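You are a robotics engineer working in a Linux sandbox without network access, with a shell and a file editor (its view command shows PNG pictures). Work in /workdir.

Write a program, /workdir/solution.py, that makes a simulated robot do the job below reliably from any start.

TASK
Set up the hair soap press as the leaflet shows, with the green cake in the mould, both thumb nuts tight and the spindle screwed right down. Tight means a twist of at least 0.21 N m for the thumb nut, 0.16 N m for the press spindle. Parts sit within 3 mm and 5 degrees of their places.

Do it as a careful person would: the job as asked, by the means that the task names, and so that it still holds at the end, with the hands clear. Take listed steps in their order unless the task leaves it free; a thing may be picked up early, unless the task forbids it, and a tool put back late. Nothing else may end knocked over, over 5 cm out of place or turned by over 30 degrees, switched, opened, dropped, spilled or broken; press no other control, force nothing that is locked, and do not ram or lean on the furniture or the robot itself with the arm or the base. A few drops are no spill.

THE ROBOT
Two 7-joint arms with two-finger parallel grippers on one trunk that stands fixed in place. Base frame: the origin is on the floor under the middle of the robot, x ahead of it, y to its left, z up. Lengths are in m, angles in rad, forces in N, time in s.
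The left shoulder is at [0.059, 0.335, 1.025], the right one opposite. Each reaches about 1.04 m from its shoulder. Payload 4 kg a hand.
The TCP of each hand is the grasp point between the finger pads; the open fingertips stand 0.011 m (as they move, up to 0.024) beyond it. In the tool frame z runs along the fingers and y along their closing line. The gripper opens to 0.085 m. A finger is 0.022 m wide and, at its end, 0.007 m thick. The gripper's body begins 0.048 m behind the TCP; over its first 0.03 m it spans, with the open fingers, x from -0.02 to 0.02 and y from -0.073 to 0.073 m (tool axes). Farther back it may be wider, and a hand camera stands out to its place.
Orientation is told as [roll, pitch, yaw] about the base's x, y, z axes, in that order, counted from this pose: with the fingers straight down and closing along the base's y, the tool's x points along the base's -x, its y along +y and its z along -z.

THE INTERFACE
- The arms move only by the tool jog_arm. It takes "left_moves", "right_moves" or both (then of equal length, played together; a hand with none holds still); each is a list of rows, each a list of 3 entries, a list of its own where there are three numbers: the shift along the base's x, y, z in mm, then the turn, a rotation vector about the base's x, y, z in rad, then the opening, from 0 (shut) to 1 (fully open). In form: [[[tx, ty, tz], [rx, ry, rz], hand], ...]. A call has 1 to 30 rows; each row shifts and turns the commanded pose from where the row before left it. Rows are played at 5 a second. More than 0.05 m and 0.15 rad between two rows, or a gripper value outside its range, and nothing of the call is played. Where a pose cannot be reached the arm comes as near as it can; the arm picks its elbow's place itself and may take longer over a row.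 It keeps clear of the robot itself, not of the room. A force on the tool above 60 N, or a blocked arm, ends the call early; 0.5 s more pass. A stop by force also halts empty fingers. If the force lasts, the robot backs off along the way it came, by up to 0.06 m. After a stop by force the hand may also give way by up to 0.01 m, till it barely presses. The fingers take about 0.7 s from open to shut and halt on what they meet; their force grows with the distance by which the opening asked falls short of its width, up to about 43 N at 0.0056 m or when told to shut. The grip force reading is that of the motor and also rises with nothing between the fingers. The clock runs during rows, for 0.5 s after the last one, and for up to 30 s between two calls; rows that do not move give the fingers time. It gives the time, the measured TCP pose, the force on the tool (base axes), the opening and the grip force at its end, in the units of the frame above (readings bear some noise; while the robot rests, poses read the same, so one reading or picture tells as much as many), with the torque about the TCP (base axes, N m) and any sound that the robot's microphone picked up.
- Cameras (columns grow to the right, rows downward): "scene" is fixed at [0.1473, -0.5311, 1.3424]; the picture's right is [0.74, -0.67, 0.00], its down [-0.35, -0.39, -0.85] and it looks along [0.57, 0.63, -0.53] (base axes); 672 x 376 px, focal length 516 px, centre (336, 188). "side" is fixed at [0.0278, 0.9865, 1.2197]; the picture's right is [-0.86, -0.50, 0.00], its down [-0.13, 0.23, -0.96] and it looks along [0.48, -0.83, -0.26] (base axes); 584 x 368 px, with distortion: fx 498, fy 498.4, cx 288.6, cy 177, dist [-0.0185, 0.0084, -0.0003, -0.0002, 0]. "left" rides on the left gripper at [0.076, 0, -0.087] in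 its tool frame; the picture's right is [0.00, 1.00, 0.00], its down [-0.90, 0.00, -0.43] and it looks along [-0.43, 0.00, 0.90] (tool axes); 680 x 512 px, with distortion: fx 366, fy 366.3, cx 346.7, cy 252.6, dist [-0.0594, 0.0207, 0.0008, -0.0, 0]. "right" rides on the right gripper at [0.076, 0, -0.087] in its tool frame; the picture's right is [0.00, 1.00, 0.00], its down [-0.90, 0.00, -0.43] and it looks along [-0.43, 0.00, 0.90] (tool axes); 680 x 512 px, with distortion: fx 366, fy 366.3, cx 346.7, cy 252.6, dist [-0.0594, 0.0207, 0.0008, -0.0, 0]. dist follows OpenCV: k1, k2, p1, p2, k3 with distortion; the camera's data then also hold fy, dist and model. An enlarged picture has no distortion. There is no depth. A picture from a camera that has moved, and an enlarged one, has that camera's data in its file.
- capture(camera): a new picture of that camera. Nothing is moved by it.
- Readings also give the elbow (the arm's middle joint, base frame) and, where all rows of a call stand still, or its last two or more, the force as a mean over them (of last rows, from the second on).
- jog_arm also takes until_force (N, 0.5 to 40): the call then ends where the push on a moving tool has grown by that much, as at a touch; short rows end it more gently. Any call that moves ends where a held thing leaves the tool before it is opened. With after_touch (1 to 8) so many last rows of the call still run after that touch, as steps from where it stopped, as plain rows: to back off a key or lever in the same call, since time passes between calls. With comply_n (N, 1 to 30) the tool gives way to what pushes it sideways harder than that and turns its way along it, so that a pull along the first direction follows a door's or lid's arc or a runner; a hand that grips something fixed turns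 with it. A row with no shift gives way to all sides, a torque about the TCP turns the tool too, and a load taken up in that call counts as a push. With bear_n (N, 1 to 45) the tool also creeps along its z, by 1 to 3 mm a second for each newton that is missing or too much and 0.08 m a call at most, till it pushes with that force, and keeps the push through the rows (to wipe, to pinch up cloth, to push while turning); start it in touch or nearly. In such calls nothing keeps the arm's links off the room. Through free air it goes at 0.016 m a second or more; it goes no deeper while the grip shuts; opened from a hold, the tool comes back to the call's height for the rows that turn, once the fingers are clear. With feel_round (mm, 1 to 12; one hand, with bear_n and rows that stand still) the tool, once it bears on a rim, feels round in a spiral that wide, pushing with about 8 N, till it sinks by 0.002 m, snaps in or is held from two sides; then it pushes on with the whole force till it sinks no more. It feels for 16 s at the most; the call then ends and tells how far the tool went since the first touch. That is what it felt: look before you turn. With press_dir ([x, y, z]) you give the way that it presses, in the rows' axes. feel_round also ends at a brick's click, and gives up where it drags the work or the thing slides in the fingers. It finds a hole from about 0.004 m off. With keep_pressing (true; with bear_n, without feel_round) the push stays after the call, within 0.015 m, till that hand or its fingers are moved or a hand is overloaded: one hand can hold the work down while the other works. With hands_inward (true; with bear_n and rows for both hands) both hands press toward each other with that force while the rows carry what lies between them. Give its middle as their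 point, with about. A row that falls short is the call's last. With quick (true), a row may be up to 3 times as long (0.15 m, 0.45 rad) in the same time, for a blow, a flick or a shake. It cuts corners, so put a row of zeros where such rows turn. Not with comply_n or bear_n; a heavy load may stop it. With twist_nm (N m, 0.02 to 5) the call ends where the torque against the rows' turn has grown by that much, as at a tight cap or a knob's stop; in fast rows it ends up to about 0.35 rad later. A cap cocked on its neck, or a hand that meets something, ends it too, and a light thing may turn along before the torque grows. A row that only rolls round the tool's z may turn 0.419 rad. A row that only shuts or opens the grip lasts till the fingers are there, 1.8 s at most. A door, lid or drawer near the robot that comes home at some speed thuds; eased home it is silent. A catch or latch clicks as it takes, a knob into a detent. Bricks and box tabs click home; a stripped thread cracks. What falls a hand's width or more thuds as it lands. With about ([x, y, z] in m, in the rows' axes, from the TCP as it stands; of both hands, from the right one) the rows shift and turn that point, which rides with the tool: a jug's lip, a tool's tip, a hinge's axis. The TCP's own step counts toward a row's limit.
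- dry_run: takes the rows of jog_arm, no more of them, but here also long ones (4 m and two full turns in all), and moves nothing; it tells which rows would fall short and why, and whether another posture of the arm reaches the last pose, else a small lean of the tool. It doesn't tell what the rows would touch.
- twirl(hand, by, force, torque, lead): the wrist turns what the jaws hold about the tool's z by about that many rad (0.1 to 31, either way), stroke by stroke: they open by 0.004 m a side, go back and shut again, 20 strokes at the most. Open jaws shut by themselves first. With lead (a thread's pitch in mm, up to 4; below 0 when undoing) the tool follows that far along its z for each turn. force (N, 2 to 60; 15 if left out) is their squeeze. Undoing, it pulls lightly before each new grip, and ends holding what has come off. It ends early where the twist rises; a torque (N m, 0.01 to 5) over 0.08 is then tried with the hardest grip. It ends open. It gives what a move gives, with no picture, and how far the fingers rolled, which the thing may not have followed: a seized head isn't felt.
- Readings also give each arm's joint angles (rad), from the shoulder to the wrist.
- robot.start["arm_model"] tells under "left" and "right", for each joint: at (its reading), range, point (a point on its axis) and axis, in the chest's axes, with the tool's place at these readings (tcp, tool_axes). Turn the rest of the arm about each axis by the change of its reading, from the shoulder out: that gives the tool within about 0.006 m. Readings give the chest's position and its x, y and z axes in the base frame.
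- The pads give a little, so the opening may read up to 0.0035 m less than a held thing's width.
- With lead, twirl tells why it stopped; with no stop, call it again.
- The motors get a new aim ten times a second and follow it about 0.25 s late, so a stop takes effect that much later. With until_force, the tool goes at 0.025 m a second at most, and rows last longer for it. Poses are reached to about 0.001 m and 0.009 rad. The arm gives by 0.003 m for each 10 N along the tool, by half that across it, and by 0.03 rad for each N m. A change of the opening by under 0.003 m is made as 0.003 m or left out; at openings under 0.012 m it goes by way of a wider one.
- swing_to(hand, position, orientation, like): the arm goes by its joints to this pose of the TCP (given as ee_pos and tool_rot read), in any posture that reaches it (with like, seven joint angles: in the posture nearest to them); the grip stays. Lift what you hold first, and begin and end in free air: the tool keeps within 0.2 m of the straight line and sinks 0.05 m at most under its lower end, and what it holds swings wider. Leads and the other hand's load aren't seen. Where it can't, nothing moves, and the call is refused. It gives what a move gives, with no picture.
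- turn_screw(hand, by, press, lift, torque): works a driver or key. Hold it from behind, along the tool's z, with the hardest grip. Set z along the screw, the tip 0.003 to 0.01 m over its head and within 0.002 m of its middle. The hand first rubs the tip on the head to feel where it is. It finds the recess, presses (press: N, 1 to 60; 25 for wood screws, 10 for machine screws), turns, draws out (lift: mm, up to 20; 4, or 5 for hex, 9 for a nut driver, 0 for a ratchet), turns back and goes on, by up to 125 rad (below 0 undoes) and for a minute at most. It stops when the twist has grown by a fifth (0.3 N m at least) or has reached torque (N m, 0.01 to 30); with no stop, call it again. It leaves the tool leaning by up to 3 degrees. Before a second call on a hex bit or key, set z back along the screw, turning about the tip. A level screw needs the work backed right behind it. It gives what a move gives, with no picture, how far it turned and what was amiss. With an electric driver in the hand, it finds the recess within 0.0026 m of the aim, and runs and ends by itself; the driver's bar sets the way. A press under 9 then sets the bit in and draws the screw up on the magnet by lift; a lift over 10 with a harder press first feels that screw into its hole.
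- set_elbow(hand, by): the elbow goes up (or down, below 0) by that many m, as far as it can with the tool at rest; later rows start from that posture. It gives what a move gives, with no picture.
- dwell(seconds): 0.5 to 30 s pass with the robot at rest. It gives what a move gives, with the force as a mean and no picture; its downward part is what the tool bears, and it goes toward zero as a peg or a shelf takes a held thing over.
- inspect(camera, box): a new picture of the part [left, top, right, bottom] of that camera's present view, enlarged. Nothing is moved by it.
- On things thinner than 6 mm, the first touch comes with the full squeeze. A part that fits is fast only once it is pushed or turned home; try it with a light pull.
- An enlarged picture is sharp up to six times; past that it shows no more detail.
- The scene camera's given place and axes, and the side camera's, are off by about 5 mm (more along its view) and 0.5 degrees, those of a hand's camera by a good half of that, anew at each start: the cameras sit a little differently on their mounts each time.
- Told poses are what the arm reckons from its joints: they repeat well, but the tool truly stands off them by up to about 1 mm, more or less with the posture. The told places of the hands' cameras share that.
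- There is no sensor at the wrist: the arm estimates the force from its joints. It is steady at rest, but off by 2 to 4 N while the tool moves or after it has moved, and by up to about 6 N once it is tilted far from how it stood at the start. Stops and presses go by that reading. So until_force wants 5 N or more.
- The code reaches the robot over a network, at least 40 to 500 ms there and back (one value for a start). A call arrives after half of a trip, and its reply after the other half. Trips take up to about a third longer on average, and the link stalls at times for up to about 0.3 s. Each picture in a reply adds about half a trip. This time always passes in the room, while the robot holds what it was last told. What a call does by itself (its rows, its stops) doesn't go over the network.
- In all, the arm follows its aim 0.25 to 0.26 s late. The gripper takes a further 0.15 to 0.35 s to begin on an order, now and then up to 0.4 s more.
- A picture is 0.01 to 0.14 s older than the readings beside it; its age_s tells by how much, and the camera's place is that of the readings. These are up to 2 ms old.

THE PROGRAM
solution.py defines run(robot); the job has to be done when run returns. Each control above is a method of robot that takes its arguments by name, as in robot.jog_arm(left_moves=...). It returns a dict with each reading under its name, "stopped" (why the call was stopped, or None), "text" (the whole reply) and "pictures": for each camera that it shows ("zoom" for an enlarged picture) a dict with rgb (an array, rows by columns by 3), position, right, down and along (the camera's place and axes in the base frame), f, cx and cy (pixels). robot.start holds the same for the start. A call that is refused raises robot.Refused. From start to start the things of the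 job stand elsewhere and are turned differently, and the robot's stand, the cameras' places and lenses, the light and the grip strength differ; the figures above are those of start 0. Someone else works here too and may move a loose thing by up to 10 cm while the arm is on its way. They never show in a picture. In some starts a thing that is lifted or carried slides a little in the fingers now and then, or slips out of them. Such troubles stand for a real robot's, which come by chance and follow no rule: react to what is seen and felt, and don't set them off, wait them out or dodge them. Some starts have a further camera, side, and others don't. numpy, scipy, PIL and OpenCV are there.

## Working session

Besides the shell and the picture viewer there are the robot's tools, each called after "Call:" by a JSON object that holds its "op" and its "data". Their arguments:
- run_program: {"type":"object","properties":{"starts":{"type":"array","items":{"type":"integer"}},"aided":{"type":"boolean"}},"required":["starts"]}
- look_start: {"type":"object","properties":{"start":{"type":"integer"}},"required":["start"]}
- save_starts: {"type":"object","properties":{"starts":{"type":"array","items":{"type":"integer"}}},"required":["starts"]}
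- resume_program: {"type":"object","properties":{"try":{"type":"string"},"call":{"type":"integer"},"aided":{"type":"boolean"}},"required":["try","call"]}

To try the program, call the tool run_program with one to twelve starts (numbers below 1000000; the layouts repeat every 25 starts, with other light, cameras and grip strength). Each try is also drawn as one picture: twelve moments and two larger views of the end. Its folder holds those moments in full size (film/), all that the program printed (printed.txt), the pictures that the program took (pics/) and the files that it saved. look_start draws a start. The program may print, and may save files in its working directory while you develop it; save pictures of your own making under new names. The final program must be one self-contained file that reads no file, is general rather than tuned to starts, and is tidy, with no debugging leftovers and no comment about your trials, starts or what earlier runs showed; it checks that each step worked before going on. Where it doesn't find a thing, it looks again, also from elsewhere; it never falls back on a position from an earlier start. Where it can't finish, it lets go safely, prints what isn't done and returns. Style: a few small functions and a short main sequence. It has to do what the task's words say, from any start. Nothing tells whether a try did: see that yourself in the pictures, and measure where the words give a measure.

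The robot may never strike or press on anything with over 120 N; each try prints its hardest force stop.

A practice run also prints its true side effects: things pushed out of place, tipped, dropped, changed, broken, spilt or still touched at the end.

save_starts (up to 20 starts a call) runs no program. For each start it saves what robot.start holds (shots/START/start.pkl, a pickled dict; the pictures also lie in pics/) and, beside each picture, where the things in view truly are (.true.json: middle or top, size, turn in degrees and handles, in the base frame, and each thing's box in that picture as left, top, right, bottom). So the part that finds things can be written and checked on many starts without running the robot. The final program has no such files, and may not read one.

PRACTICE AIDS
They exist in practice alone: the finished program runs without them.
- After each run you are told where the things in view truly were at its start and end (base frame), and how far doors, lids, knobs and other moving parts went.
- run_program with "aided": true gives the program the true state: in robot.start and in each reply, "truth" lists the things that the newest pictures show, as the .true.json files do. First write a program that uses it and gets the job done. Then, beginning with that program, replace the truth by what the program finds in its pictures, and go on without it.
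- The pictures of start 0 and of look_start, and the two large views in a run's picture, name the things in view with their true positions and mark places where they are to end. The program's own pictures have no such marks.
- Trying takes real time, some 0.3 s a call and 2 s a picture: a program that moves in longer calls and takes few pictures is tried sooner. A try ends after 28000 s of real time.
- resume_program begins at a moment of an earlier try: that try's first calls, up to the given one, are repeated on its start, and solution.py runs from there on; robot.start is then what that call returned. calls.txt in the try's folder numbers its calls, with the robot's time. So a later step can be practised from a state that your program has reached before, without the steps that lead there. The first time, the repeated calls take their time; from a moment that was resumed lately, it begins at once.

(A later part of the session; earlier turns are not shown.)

```bash
cd /workdir; cp dev/final_v3.py solution.py; cat src/a_head.py src/e_plan.py src/f_bench.py
```

```text
"""Sets up the hair soap press: die, ring, cake, piston, bridge, two thumb nuts and the spindle.

Every part is found and measured by fitting a model of its edges to the hand cameras' pictures.
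Lengths are in m and angles in rad. A part's own frame has its origin in the middle of its underside.
"""
from collections import Counter, namedtuple
from contextlib import suppress
from functools import lru_cache
from itertools import combinations, product

import cv2
import numpy as np
from numpy.linalg import norm
from scipy.spatial.transform import Rotation

MM, DEG = 0.001, np.pi / 180
UP = np.array([0.0, 0.0, 1.0])
TABLE_TOP, TABLE_EDGE = 0.745, 0.495


class Trouble(Exception):
    """A step did not work."""


# ---------------------------------------------------------------- poses

class Pose:
    """A rigid motion; `a @ b` chains two of them, or moves the points b."""

    def __init__(self, p=(0, 0, 0), R=np.eye(3)):
        self.p, self.R = np.array(p, float), np.array(R, float)

    def __matmul__(self, other):
        if isinstance(other, Pose):
            return Pose(self @ other.p, self.R @ other.R)
        return np.asarray(other) @ self.R.T + self.p

    def __add__(self, shift):
        return Pose(self.p + shift, self.R)

    @property
    def inv(self):
        R = np.linalg.inv(self.R)
        return Pose(-R @ self.p, R)

    @property
    def axis(self):
        return self.R[:, 2]

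    @property
    def yaw(self):
        return np.arctan2(self.R[1, 0], self.R[0, 0])

    @property
    def tilt(self):
        return np.arccos(np.clip(self.R[2, 2], -1, 1))


def turn(x=0.0, y=0.0, z=0.0):
    return Rotation.from_rotvec([x, y, z]).as_matrix()


def rotation_between(a, b):
    return Rotation.from_matrix(b @ a.T).as_rotvec()


def level(angle):
    return np.array([np.cos(angle), np.sin(angle), 0.0])


def wrap(angle):
    return (angle + np.pi) % (2 * np.pi) - np.pi


def hand_axes(heading, lean):
    """Tool axes with the camera on the side of `heading` and the fingers leaning that way."""
    return turn(z=heading) @ turn(y=-lean) @ np.diag([1.0, -1.0, -1.0])


def grid(*axes):
    return np.stack(np.meshgrid(*axes, indexing="ij"), -1).reshape(-1, len(axes))




# ---------------------------------------------------------------- choosing a grip

PLAY, STANDOFF = 0.012, 0.035


class Grip:
    """A way to hold a part, such that a point on the pads (across, back from the tip) is at (x, z) of the part."""

    def __init__(self, width, lean, pad, at, roll=0, dislike=0.0):
        self.width, self.dislike = width * MM, dislike + lean / 50 + abs(roll) / 360
        R = hand_axes(0, lean * DEG)
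        self.pose = Pose(np.array([at[0], 0, at[1]]) * MM - R @ (pad[0] * MM, 0, fingertip(self.width) - pad[1] * MM),
                         R @ turn(z=roll * DEG))


def flank_grips(width, lowest, x=0, margin=11):
    """Grips on an upright flank at x, with the fingers' lower corner at the height `lowest`."""
    return [Grip(width, lean, (-11, 0), (x + margin * (lean / 45 - 1), lowest), dislike=abs(x) / 12)
            for lean in (0, 12, 24, 36, 48)]


def righting_grips(width, lowest, width_below, highest):
    """Grips from the side and from below, with the fingers' corner at the height `lowest` or `highest`."""
    return [grip for roll in (0, 180) for lean in (48, 60, 75, 90) for grip in (
        Grip(width, lean, (-11, 0), (lean / 9 - 5, lowest), roll),
        Grip(width_below, 180 - lean, (11, 0), (lean / 9 - 5, highest), roll))]


RIGHTING_GRIPS = {DIE: righting_grips(49, 8.3, 59, 12), RING: righting_grips(58, 15, 58, 29),
                  CAKE: righting_grips(45, 4, 45, 18), PISTON: righting_grips(22, 18, 49, 20),
                  NUT: righting_grips(28, 2.5, 28, 11.5), SPINDLE: righting_grips(42, 38, 42, 51), BRIDGE: []}
GRIPS = {
    DIE: flank_grips(49, 8.3, margin=4),
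    RING: flank_grips(58, 22),
    CAKE: flank_grips(45, 8),
    PISTON: flank_grips(22, 18),
    BRIDGE: [grip for x in (0, -18, 18, -36, 36) for grip in flank_grips(32, 2.5, x)],
    NUT: flank_grips(28, 2.5),
    SPINDLE: flank_grips(42, 38)  # a lying one is taken by the knob's flank, by the collar or by the knob's faces
    + [Grip(42, lean, (0, depth), (0, 46), roll, 8 / depth - 0.6)
       for depth, lean, roll in product((12, 7, 3), range(30, 91, 10), (0, 180))]
    + [Grip(22, lean, (0, 5), (0, 23), roll, 1.7) for lean, roll in product((75, 90), (0, 180))]
    + [Grip(16, 90, (0, 3), (-14, 46), roll, 2.2) for roll in (90, -90)],
}


def awkwardness(arm, tool, width, things, ceiling):
    """How hard it is to bring the hand to this pose and away again; infinite where it cannot be done."""
    spare = min(arm.spare_reach(tool), arm.spare_reach(arm.raised(tool, ceiling)))
    twist = abs(arm.unfold(tool)[5])
    if spare < 0 or twist > 150 * DEG:
        return np.inf
    shut, wide = tool @ hand_points(width), tool @ hand_points(width + PLAY)
    if any(thing.gaps(shut).min() < 0.3 * MM for thing in things):
        return np.inf
    swept = np.vstack([wide + UP * 0.004 - tool.axis * back for back in (0, STANDOFF / 2, STANDOFF)])
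    room = min(thing.gaps(swept).min() for thing in things)
    return 3 * max(0, 1 - room / 0.006) + max(0, 1 - spare / 0.03) + (twist / 2.2) ** 2 if room > MM else np.inf


def easiest(bench, arm, part, hold, width, lifted=None):
    """The (awkwardness, tool pose) of the best way round to hold the part so (tool pose in the part's frame)."""
    things, ceiling = nearby(bench.obstacles(lifted or part), part), bench.ceiling + part.shape.height / 2
    tools = [part.pose @ Pose(R=spin) @ hold for spin in yaws(2 if part.shape is BRIDGE else 36, 2 * np.pi)]
    return min(((awkwardness(arm, tool, width, things, ceiling), tool) for tool in tools), key=lambda way: way[0])


def rests(bench, part):
    """The part as it could be set down on free spots on and by the board: upright, about to fall so, or lying."""
    spots = []
    for y, span, z in ((0.03, 0.19, BOARD.height), (-0.21, 0.19, BOARD.height), (0.33, 0.05, 0)):
        places = bench.furniture[0].pose @ grid(np.arange(-0.21, -0.1, 0.02), np.arange(y, y + span, 0.02), [z])
        room = np.min([thing.gaps(places) for thing in bench.loose + bench.press if thing is not part], axis=0)
        spots += [places[room.argmax()]] * int(room.max() > part.shape.radius + 0.015)
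    tipping = np.arctan2(part.shape.breadth, part.shape.height / 2)
    tilts = np.r_[tipping * np.array([] if part.shape is SPINDLE else [0, 0.45, 0.75, 0.88]), 90 * DEG]
    return [Thing(part.shape, part.shape.resting(spot, R)) for tilt in tilts[tilts < part.pose.tilt + 28 * DEG]
            for spot in spots for R in tipped(tilt, 8 if tilt or part.shape is BRIDGE else 1)]


def ways_to(bench, arms, part, grips, goals):
    """For each goal that the part can be taken to: the best (arm, grip, tool pose there, tool pose at the goal)."""
    takes = [(*easiest(bench, arm, part, grip.pose, grip.width), arm, grip) for arm, grip in product(arms, grips)]
    for goal in goals:
        ways = [(np.inf,)]
        for taking, take, arm, grip in takes:
            if taking < np.inf:
                putting, put = easiest(bench, arm, goal, grip.pose, grip.width, lifted=part)
                ways.append((taking + putting + grip.dislike + 0.6 * bench.failures[arm, grip], arm, grip, take, put))
        cost, *way = min(ways, key=lambda way: way[0])
        if cost < np.inf:
            note(f"plan {part.shape.name} cost {cost:.2f} {way[0].side} grip {grips.index(way[1])} lean {(np.pi-way[1].pose.tilt)/DEG:.0f} tilt {part.pose.tilt/DEG:.0f} -> {goal.pose.tilt/DEG:.0f}", way[0].unfold(way[2])[3:] / DEG, way[0].unfold(way[3])[3:] / DEG, goal.pose.p)  # dev
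            yield way


def plan_carry(bench, arms, part, seated):
    """The arm, the grip and the tool pose for taking the part and, if it must be set down first, the pose for that."""
    for arm, grip, take, _ in ways_to(bench, arms, part, GRIPS[part.shape], [seated]):
        return arm, grip, take, None
    for way in ways_to(bench, arms, part, GRIPS[part.shape] + RIGHTING_GRIPS[part.shape], rests(bench, part)):
        return way
    raise Trouble(f"no grip reaches both the {part.shape.name} and its place")


def plan_strokes(bench, part, home):
    """The arm, the grip and the widest run of headings (from, to) for turning the part down to its home."""
    things, ways = nearby(bench.obstacles(part), part), []
    for arm, grip in product(bench.arms, GRIPS[part.shape][:5]):
        headings = arm.bearing(home.p) + np.arange(-70, 71, 10) * DEG
        tools = [Pose(home.p, turn(z=heading)) @ grip.pose for heading in headings]
        easy = [awkwardness(arm, tool, grip.width, things, bench.ceiling) < 2 for tool in tools]
        dislike = 2 * grip.dislike + 0.6 * bench.failures[arm, grip]
        ways += [(headings[b] - headings[a] - dislike, arm, grip, (headings[b], headings[a]))
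                 for a, b in combinations(range(len(easy)), 2) if b - a >= 5 and all(easy[a:b + 1])]
    if not ways:
        raise Trouble(f"there is no room to turn the {part.shape.name}")
    note("strokes", best(ways)[1].side, "lean %.0f" % (180 - best(ways)[2].pose.tilt / DEG), np.array(best(ways)[3]) / DEG)  # dev
    return best(ways)[1:]


# ---------------------------------------------------------------- the bench

LOOSE = (BRIDGE, DIE, PISTON, CAKE, RING, NUT, NUT, STAND, SPINDLE, BAR, CARTON)
LOOKOUTS = (((0.45, 0.2, 45), (0.60, 0.17, 25.5)), ((0.48, 0.33, 38), (0.57, 0.14, 30)))


def block_out(views, thing):
    for view in views:
        view.screens = []
        view.block_out(*(thing.points + 2.5 * MM * corner for corner in grid(*[(-1, 1)] * 3)))


class Bench:
    """The robot's arms, and what is known of the furniture, the loose things and the press with its seated parts."""

    def __init__(self, robot):
        self.arms, self.troubles = [Arm(robot, side) for side in ("left", "right")], (Trouble, robot.Refused)
        self.furniture, self.loose, self.press, self.surveys = [], [], [], 0
        self.dropped = set()  # the shapes that may have fallen, and so may lie any way up
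        self.gauge = None  # the arm whose camera measured the press last
        self.way, self.failures = None, Counter()  # the (arm, grip) in use, and how often each has failed

    @property
    def ceiling(self):
        """A height that clears all that stands on the board."""
        return max((thing.points[:, 2].max() for thing in self.loose + self.press), default=0.9) + 0.018

    def obstacles(self, part):
        return [thing for thing in self.furniture + self.loose + self.press if thing is not part]

    def neighbours(self, part):
        return nearby([thing for thing in self.loose if thing is not part], part, 0.05)

    def lying(self, shape):
        return [thing for thing in self.loose if thing.shape is shape]

    def nearer(self, thing):
        return self.arms[int(thing.middle[1] < 0)]

    def park(self, arm):
        pose = Pose((0.52, arm.sign * 0.5, 1.03), hand_axes(arm.sign * 20 * DEG, 0))
        if norm(arm.tool.p - pose.p) > 0.02:
            arm.swing(pose, self.ceiling)

    def lookout(self, arm, x, y, lean):
        R = hand_axes(0, lean * DEG)
        return Pose((x, arm.sign * y, 1.13) - R @ CAMERA.p, R)

    def overview(self, arm, x, y, lean):
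        arm.swing(self.lookout(arm, x, y, lean), self.ceiling)
        view = arm.view((10, 8, 670, 504))
        view.block_out_hand(arm.tool, arm.width)
        view.block_out(grid((0.3, TABLE_EDGE + 0.005), (-0.8, 0.8), [TABLE_TOP]))
        return view

    def search_fallen(self, views, shape, guesses, spread):
        """The fit (score, pose) near one of the guesses (middle, turns) that explains most edges and has a footing."""
        def merit(fit):
            gap = min(thing.gaps(fit[1] @ shape.points).min() for thing in self.furniture + self.press)
            seen = sum(view.sample(view.free, view.outline(shape, fit[1])[1]).sum() for view in views)
            return (fit[0] - 0.2) * seen / (1 + min((gap / 0.006) ** 2, 1))

        score, pose = max((search(views, shape, middle, spread, turns) for middle, turns in guesses), key=merit)
        return 1.2 * score, pose

    def find(self, views, shape):
        """The best fit (score, pose) of the shape on the board or beside it."""
        step = 5 * MM if shape.mark is None else 3 * MM
        places = grid(np.arange(TABLE_EDGE + 0.01, 0.88, step), np.arange(-0.48, 0.48, step), [TABLE_TOP + 0.0045])
        places[:, 1] += self.furniture[0].pose.p[1]
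        if shape is not BASE and shape not in self.dropped:
            places = places[self.press[0].gaps(places + UP * 0.008) > 0]
        for thing in self.loose + self.press:
            if thing.shape in (BASE, STAND) and thing.shape is not shape:
                places[thing.gaps(places + UP * 0.008) < 0] += UP * thing.shape.block[2]
        likely = likely_places(views, shape, places, shape.turns[::3] if shape.mark is None else ())
        if shape in self.dropped:
            guesses = [(place + UP * 0.02, shape.turns) for place in likely]
            guesses += [(shape.resting(place, turns[0]) @ shape.middle, turns) for turns in shape.falls
                        for place in likely_places(views, shape, places, turns[::2])]
            return self.search_fallen(views, shape, guesses, (0.008, 0.008, 0.012))
        rise, depth = (0.024, 0.008) if shape is SPINDLE else (shape.middle[2], 0.004)
        return best(search(views, shape, place + UP * rise, (0.012, 0.012, depth), shape.turns) for place in likely)

    def find_base(self, views):
        """The best fit (score, pose) of the base; parts on it hide its mark, so it is sought round its last place."""
        fits = [self.find(views, BASE)] if len(self.press) < 2 else []
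        for view in views:
            view.screens = self.press[1:]
        for base in self.press[:1]:
            turns = [turn(z=angle * DEG) @ base.pose.R for angle in range(-16, 17, 4)]
            fits.append(locate(views, BASE, base.middle, turns, (0.1, 0.1, 0), 4 * MM))
        return best(fits)

    def survey(self):
        """Looks over the bench with both hands, each time from elsewhere, and finds all things anew."""
        views = [self.overview(arm, *lookout) for lookout in LOOKOUTS[self.surveys % 2] for arm in self.arms]
        self.surveys, self.loose = self.surveys + 1, []
        keep("survey", views)  # dev
        if not self.furniture:
            board = locate(views, BOARD, np.array([0.78, 0, 0.75]), BOARD.turns, (0.06, 0.25, 0), 8 * MM)[1]
            board.p[2] = TABLE_TOP
            self.furniture = [Thing(BOARD, board), Thing(TABLE, Pose((0.94, 0, TABLE_TOP - TABLE.height))),
                              Thing(LEAFLET, board @ Pose((0.065, 0, 0), turn(y=15 * DEG)) @ Pose((0.06, 0, 0)))]
        for view in views:
            view.block_out(self.furniture[2].pose @ grid([-0.06], (-0.22, 0.22), (-0.02, 0.29)))
        score, pose = self.find_base(views)
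        log("survey", Thing(BASE, pose), score)  # dev
        self.press, self.gauge = self.press or [Thing(BASE, pose)], None
        self.move_press(pose @ Pose(R=turn(z=np.pi * (pose.R[:, 0] @ self.press[0].pose.R[:, 0] < 0))))
        missing = list(LOOSE)
        for part in self.press[1:]:
            missing.remove(part.shape)
            block_out(views, part)
        for shape in sorted(missing, key=lambda shape: shape in self.dropped):
            score, pose = self.find(views, shape)
            log("survey", Thing(shape, pose), score)  # dev
            if score > 0.7 * shape.sure:
                self.loose.append(Thing(shape, pose))
                if shape is not STAND:
                    block_out(views, self.loose[-1])

    def close_views(self, arm, point, radius):
        """Pictures of the point from two sides, which change with each survey."""
        self.park(self.arms[arm is self.arms[0]])
        lean, views = np.interp(norm((point - arm.shoulder)[:2]), (0.5, 0.8, 1.0), (0, 28, 50)), []
        for aside, more in ((12, 24), (-8, 0)) if self.surveys % 2 else ((-20, 24), (15, 5)):
            heading = arm.bearing(point) + arm.sign * aside * DEG
            tool = aimed(point, max(0.25, 2.6 * radius), heading, (lean + more) * DEG)
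            arm.travel(arm.raised(tool, self.ceiling), self.ceiling)
            views.append(arm.look(point, radius))
        return views

    def grounded(self, shape, pose):
        """The pose raised by as much as the shape seems sunk into the board or the table."""
        points = np.vstack([pose @ shape.points, pose.p])
        return pose + UP * max(0.0, *(-top.gaps(points).min() for top in self.furniture[:2]))

    def measure(self, arm, part):
        """Looks closely at a loose part, and corrects its pose and those of its neighbours."""
        views = self.close_views(arm, part.middle, part.shape.radius / 2 + 0.06)
        keep("measure", views)  # dev
        for thing in [part] + self.neighbours(part):
            shape, spread = thing.shape, (0.02, 0.02, 0.012)
            if shape in self.dropped:
                guesses = product([thing.middle], (shape.turns, *shape.falls))
                score, pose = self.search_fallen(views, shape, guesses, spread)
            else:
                score, pose = search(views, shape, thing.middle, spread, [thing.pose.R, *shape.turns])
            log("measure" if thing is part else "  neighbour", Thing(thing.shape, pose), score)  # dev
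            if score > shape.sure:
                thing.pose = self.grounded(shape, pose)
            elif thing is part:
                show(views[1], part)  # dev
                raise Trouble(f"the {part.shape.name} is not where it was")

    def move_press(self, pose):
        shift = pose @ self.press[0].pose.inv
        for part in self.press:
            part.pose = shift @ part.pose

    def measure_press(self, arm, *expected):
        """Looks closely at the press, which may also bear the expected parts, and corrects its pose."""
        base = self.press[0]
        views = self.close_views(arm, base.pose @ (0, 0, 0.05), 0.105)
        keep("press", views)  # dev
        for view in views:
            view.screens = self.press[1:] + list(expected)
        score, pose = locate(views, BASE, base.middle, [base.pose.R], (0.012, 0.012, 0), 2 * MM)
        log("base", Thing(BASE, pose), score, base)  # dev
        if score < 0.25:
            show(views[1], base)  # dev
            raise Trouble("the press is not where it was")
        self.move_press(pose)
        self.gauge = arm
        return views
```

```bash
cd /workdir; cat src/g_job.py
```

```text
# ---------------------------------------------------------------- the job

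# A part is centred at x (mm) of the one it goes on. Heights of its underside, in mm over the base's: where it first
# enters, where the hand lets go, where it then rests, and where it ends. A thread has a pitch (mm) and a twist (N m).
Step = namedtuple("Step", "shape on x enters let_go rests ends pitch twist", defaults=(0, 0))
STEPS = (Step(DIE, BASE, 0, 14, 9, 9, 9),
         Step(RING, DIE, 0, 27, 17, 17, 17),
         Step(CAKE, RING, 0, 61, 55, 27, 27),
         Step(PISTON, RING, 0, 61, 49, 49, 49),
         Step(BRIDGE, BASE, 0, 108, 85, 85, 85),
         Step(NUT, BASE, POST, 108, 106.5, 106.5, 99, 1.25, 0.21),
         Step(NUT, BASE, -POST, 108, 106.5, 106.5, 99, 1.25, 0.21),
         Step(SPINDLE, BRIDGE, 0, 99, 91.5, 91, 81, 1.75, 0.16))
SPARE_TURNS = 5  # fingers that slip on a tight nut still draw it a little tighter
SLIPPING = 2.0  # a twist (N m) that is not reached, for the fingers slip first
FIRM = 20 * DEG  # a stroke that the twist stops within this angle has met a part that no longer turns


def support(bench, step):
    return next(part for part in bench.press if part.shape is step.on)


def seat(bench, step, height):
    """The step's part as it would sit on the press at that height."""
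    base = bench.press[0].pose
    x, y, _ = (base if step.shape is CAKE else support(bench, step).pose) @ (step.x * MM, 0, 0)
    return Thing(step.shape, Pose((x, y, base.p[2] + height * MM), turn(z=base.yaw)))


def sight_part(bench, arm, part):
    """Sees that the part still lies before the fingers, corrects its pose, and gives the correction."""
    view = arm.look(part.middle, part.shape.radius + 0.01)
    view.screens = bench.neighbours(part) + bench.press
    score, pose = best(slide(view, Thing(part.shape, Pose(part.pose.p, R))) for R in spins(part.shape, part.pose.R))
    log("again %.2f" % tinted([view], part.shape, pose)[0], Thing(part.shape, pose), score, part)  # dev
    show(view, Thing(part.shape, pose))  # dev
    keep("again", [view])  # dev
    if score * (0.4 + 0.6 * tinted([view], part.shape, pose)[0]) < part.shape.sure - 0.1:
        raise Trouble(f"the {part.shape.name} has been moved")
    shift = (pose @ part.shape.middle - part.middle) * (score > 0.45 and part.shape is not SPINDLE)
    part.pose += shift
    return shift


def lift(bench, arm, grip):
    """Lifts the load a little, after drawing it back along the fingers till the bridge is not overhead."""
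    points, back = arm.aim @ np.vstack([hand_points(grip.width), arm.load.points]), np.zeros(3)
    column = np.vstack([points + UP * height for height in np.arange(0.02, 0.11, 0.01)])
    while any(part.shape is BRIDGE and part.gaps(column + back).min() < 3 * MM for part in bench.press):
        back -= 5 * MM * arm.aim.axis
    note("back", back / MM)  # dev
    arm.taken_at = arm.aim + back * (1, 1, 0)
    arm.move(arm.aim + back, arm.aim + back + UP * 0.03, step=0.008)


def pick(bench, part, step):
    """Takes the part up with the arm that does it best."""
    seated, nearer = seat(bench, step, step.let_go), bench.nearer(part)
    bench.measure(nearer, part)
    arm, grip, take, aside = plan_carry(bench, bench.arms, part, seated)
    if arm is not nearer:
        bench.measure(arm, part)
        arm, grip, take, aside = plan_carry(bench, [arm], part, seated)
    if arm is not bench.gauge:
        bench.measure_press(arm)
    arm.opening, bench.way = grip.width + PLAY, (arm, grip)
    arm.travel(take + -STANDOFF * take.axis, bench.ceiling)
    take = take + sight_part(bench, arm, part)
    arm.move(take, step=0.004, until_force=7)
    arm.close(grip, part)
    note("width", arm.width, "tool error", (arm.tool.p - take.p) / MM, "grip", DEV["last"][arm.side + "_grasp_force"])  # dev
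    arm.load = Thing(part.shape, take.inv @ part.pose + (arm.tool.inv @ take.p) * (1, 0, 1))
    bench.loose.remove(part)
    lift(bench, arm, grip)
    return arm, grip, aside


def let_go(arm):
    """Opens the fingers a little, and draws them back."""
    arm.grip(max(arm.opening, arm.width + PLAY))
    arm.load, arm.aim = None, arm.tool
    arm.move(arm.aim + -STANDOFF * arm.aim.axis, step=0.008)


def set_down(bench, arm, put):
    """Lowers the load onto the bench at that tool pose, and lets go."""
    with suppress(*bench.troubles):
        arm.travel(put + UP * 0.015, bench.ceiling)
    arm.lower(put.p[2] - 2 * MM, 6)
    note("DOWN", bool(DEV["last"].get("stopped")), (arm.tool.p - put.p) / MM, arm.force)  # dev
    let_go(arm)


def sight_load(arm):
    """Corrects the pose of the load, which may have slid or swung between the pads."""
    shape, held = arm.load.shape, arm.tool @ arm.load.pose
    view = arm.look(held @ shape.middle, shape.radius + 0.012, at_load=True)
    keep("load", [view])  # dev
    score, pose = settle([view], shape, held, 2 * MM)
    swings = [turn(*angle * DEG * arm.tool.R[:, 1]) @ R for angle in range(-30, 31, 6) for R in spins(shape, held.R)]
    _, pose = best([(score + 0.05, pose), locate([view], shape, held @ shape.middle, swings, (0.01,) * 3, 2 * MM)])
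    load_log("load", arm, agreement([view], shape, pose)[0], Thing(shape, arm.tool.inv @ pose))  # dev
    show(view, Thing(shape, pose))  # dev
    if agreement([view], shape, pose)[0] < 0.8 * shape.sure:
        raise Trouble(f"the {shape.name} is not well in the hand")
    arm.load.pose = arm.tool.inv @ pose


def sight_seat(bench, arm, step):
    """Corrects the pose of the press by what the camera shows past the load."""
    part = support(bench, step)
    view = arm.look(seat(bench, step, step.enters).pose.p, step.shape.radius + 0.008)
    view.screens = bench.press[1:]
    score, pose = slide(view, part)
    log("near", Thing(part.shape, pose), score, part)  # dev
    show(view, Thing(part.shape, pose))  # dev
    keep("near", [view])  # dev
    if score < 0.45:
        raise Trouble("the press has been moved")
    bench.move_press(pose @ part.pose.inv @ bench.press[0].pose)


def line_up(bench, arm, grip, step):
    """Holds the load upright beside its place, looks at both, and gives the tool pose that seats it."""
    def put():
        cost, tool = easiest(bench, arm, seat(bench, step, step.let_go + 3), arm.load.pose.inv, grip.width)
        note("put cost %.2f" % cost, arm.unfold(tool)[3:] / DEG)  # dev
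        if cost == np.inf:
            raise Trouble(f"the place of the {step.shape.name} is out of reach")
        return tool + UP * -3 * MM

    for _ in range(3):
        tool = put()
        ahead = (tool.R[:, 0] * np.sign(tool.R[2, 0] + 0.02) + tool.axis) * (1, 1, 0)
        beside = tool + -ahead / norm(ahead) * (2 * step.shape.breadth + 0.01)
        arm.travel(arm.raised(beside, bench.ceiling), bench.ceiling)
        sight_load(arm)
        if (arm.tool @ arm.load.pose).tilt < DEG:
            break
    if step.shape is not SPINDLE:  # its knob hides the hole
        sight_seat(bench, arm, step)
    return put()


def insert(bench, arm, grip, step):
    """Brings the load over its place, lowers it till it sits, and lets go."""
    for _ in range(3):
        put = line_up(bench, arm, grip, step)
        above = put + UP * (step.enters - step.let_go + 6) * MM
        arm.travel(above, bench.ceiling)
        arm.lower(put.p[2] - MM, 6)
        note("PUT", bool(DEV["last"].get("stopped")), (arm.tool.p - put.p) / MM, arm.force)  # dev
        if arm.tool.p[2] - put.p[2] > 3 * MM:
            arm.feel_down()
            note("FELT", (arm.tool.p - put.p) / MM, arm.force)  # dev
        if arm.tool.p[2] - put.p[2] < 3 * MM:
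            return let_go(arm)
        arm.move(arm.aim + UP * (above.p[2] - arm.aim.p[2]), step=0.004)
    raise Trouble(f"the {step.shape.name} does not go in")


def carry(bench, step):
    """Takes the nearest part of the step's kind to its place (True), or sets it down so that it can be taken there."""
    if not bench.lying(step.shape):
        raise Trouble(f"the {step.shape.name} was not found")
    place = seat(bench, step, step.rests).middle
    part = min(bench.lying(step.shape), key=lambda part: norm(part.middle - place))
    arm, grip, aside = pick(bench, part, step)
    if aside:
        return set_down(bench, arm, aside)
    insert(bench, arm, grip, step)
    return True


def find_on_press(bench, step):
    """The step's part as it lies at its place on the press, well or badly."""
    views = bench.measure_press(bench.gauge or bench.nearer(bench.press[0]), seat(bench, step, step.rests))
    wanted = seat(bench, step, (step.rests + step.ends) / 2)
    upright = spins(step.shape, wanted.pose.R)[::2]
    score, pose = locate(views, step.shape, wanted.middle, upright, (0.004, 0.004, 0.006), 2 * MM)
    if score < 0.55:
        turns = [tilt @ R for tilt in LEANING for R in upright]
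        askew = locate(views, step.shape, wanted.middle + UP * 0.02, turns, (0.012, 0.012, 0.02), 4 * MM)
        score, pose = best([(score, pose), askew])
    log("ON PRESS", Thing(step.shape, pose), score, bench.press[0])  # dev
    show(views[1], Thing(step.shape, pose))  # dev
    if score < step.shape.sure or pose.p[2] < seat(bench, step, step.ends - 12).pose.p[2]:
        raise Trouble(f"the {step.shape.name} is not on the press")
    return Thing(step.shape, pose)


def free_hands(bench):
    """Sets what a hand still holds back where it was taken, and opens the fingers."""
    for arm in bench.arms:
        if arm.opening < WIDEST:
            arm.grip(arm.opening)
            if arm.load:
                bench.dropped.add(arm.load.shape)
            with suppress(*bench.troubles):
                if arm.load and arm.width > 0.015:
                    set_down(bench, arm, arm.taken_at)
                else:
                    let_go(arm)


def attempt(bench, action, *arguments):
    """The action's result; after trouble None, with the hands free again."""
    try:
        return action(bench, *arguments)
    except bench.troubles as trouble:
        print(f"Trouble: {trouble}.")
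        bench.failures[bench.way] += 1
        bench.way = None
        free_hands(bench)


def mount(bench, step):
    """Gets the step's part into its place, and counts it to the press."""
    for repeats in range(14):
        placed = attempt(bench, carry, step)
        part, wanted = attempt(bench, find_on_press, step), seat(bench, step, step.rests)
        if part:
            off = part.middle - wanted.middle
            unthreaded = step.shape is NUT and off[2] < -5 * MM
            if norm(off[:2]) < 4 * MM and off[2] < 2.2 * MM and part.pose.tilt < 5 * DEG and not unthreaded:
                return bench.press.append(Thing(step.shape, wanted.pose + off * (1, 1, 0)))
        if placed or repeats > 1:
            bench.dropped.add(step.shape)
        if not (placed and part):
            attempt(bench, Bench.survey)
        if part and (placed or not bench.lying(step.shape)):
            bench.loose.append(part)
    raise Trouble(f"the {step.shape.name} is not in its place")


def stroke(arm, part, grip, headings, pitch, home, twist):
    """Turns the part clockwise over the headings, following it down to its home, till that twist; gives the angle."""
    def tool(heading):
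        height = max(part.pose.p[2] - (headings[0] - heading) / (2 * np.pi) * pitch * MM, home.p[2])
        return Pose((*home.p[:2], height), turn(z=heading)) @ grip.pose

    def heading():
        return headings[0] + wrap((arm.aim @ grip.pose.inv).yaw - headings[0] + 1.5) - 1.5

    def arc(end):
        return [tool(k) for k in np.linspace(heading(), end, int(abs(end - heading()) / (7.5 * DEG)) + 2)[1:]]

    arm.follow(arc(headings[0]))
    arm.close(grip, part)
    arm.play(arc(headings[1]), twist_nm=twist)
    note("  stroke %.0f stop %d at %.2f z %.1f" % ((headings[0] - heading()) / DEG, bool(DEV["last"].get("stopped")), twist, (part.pose.p[2] - home.p[2]) / MM), arm.force)  # dev
    part.pose = Pose((tool(heading()) @ grip.pose.inv).p)
    arm.grip(grip.width + PLAY)
    return headings[0] - heading()


def screw_down(bench, step):
    """Turns the last part till it goes no further, and tells whether it then holds the twist and is down."""
    part = bench.press[-1]
    arm, grip, headings = plan_strokes(bench, part, seat(bench, step, step.ends).pose)
    bench.way = arm, grip
    bench.measure_press(arm)
    home = seat(bench, step, step.ends).pose
    start = Pose((*home.p[:2], part.pose.p[2]), turn(z=headings[0])) @ grip.pose
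    arm.opening = grip.width + PLAY
    arm.travel(start + -STANDOFF * start.axis, bench.ceiling)
    arm.move(start, step=0.004, until_force=7)
    turns, stops = (part.pose.p[2] - home.p[2]) / (step.pitch * MM) + SPARE_TURNS, 0
    while turns > 0 and stops < 3:
        turned = stroke(arm, part, grip, headings, step.pitch, home, step.twist + 0.2)
        turns, stops = turns - turned / (2 * np.pi), stops + 1 if turned < FIRM else 0
    short = headings[0], headings[0] - 50 * DEG
    held = sum(stroke(arm, part, grip, short, step.pitch, home, step.twist) < FIRM for _ in range(4))
    for _ in range(2):  # a hand that the twist stops springs back with the part, so the last strokes slip instead
        stroke(arm, part, grip, short, step.pitch, home, SLIPPING)
    let_go(arm)
    return held >= 2 and find_on_press(bench, step).middle[2] - seat(bench, step, step.ends).middle[2] < 4.5 * MM


def tighten(bench, step):
    for _ in range(5):
        tight = attempt(bench, screw_down, step)
        if tight:
            return
        if tight is None:
            attempt(bench, Bench.survey)
    raise Trouble(f"the {step.shape.name} is not tight")


def prepare(bench):
    for arm in bench.arms:
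        arm.swing(bench.lookout(arm, *LOOKOUTS[0][0]), bench.ceiling)
        arm.calibrate()
    bench.survey()


def run(robot):
    robot = Spy(robot)  # dev
    bench, to_do = Bench(robot), list(STEPS)
    DEV["bench"] = bench  # dev
    try:
        prepare(bench)
        for step in STEPS:
            checkpoint(bench, robot)  # dev
            mount(bench, step)
            if step.pitch:
                checkpoint(bench, robot, "t")  # dev
                tighten(bench, step)
            to_do.remove(step)
    except bench.troubles as trouble:
        print(f"Stopped: {trouble}. Not done: {', '.join(step.shape.name for step in to_do)}.")
    for arm in bench.arms:
        attempt(bench, Bench.park, arm)
    checkpoint(bench, robot)  # dev
```

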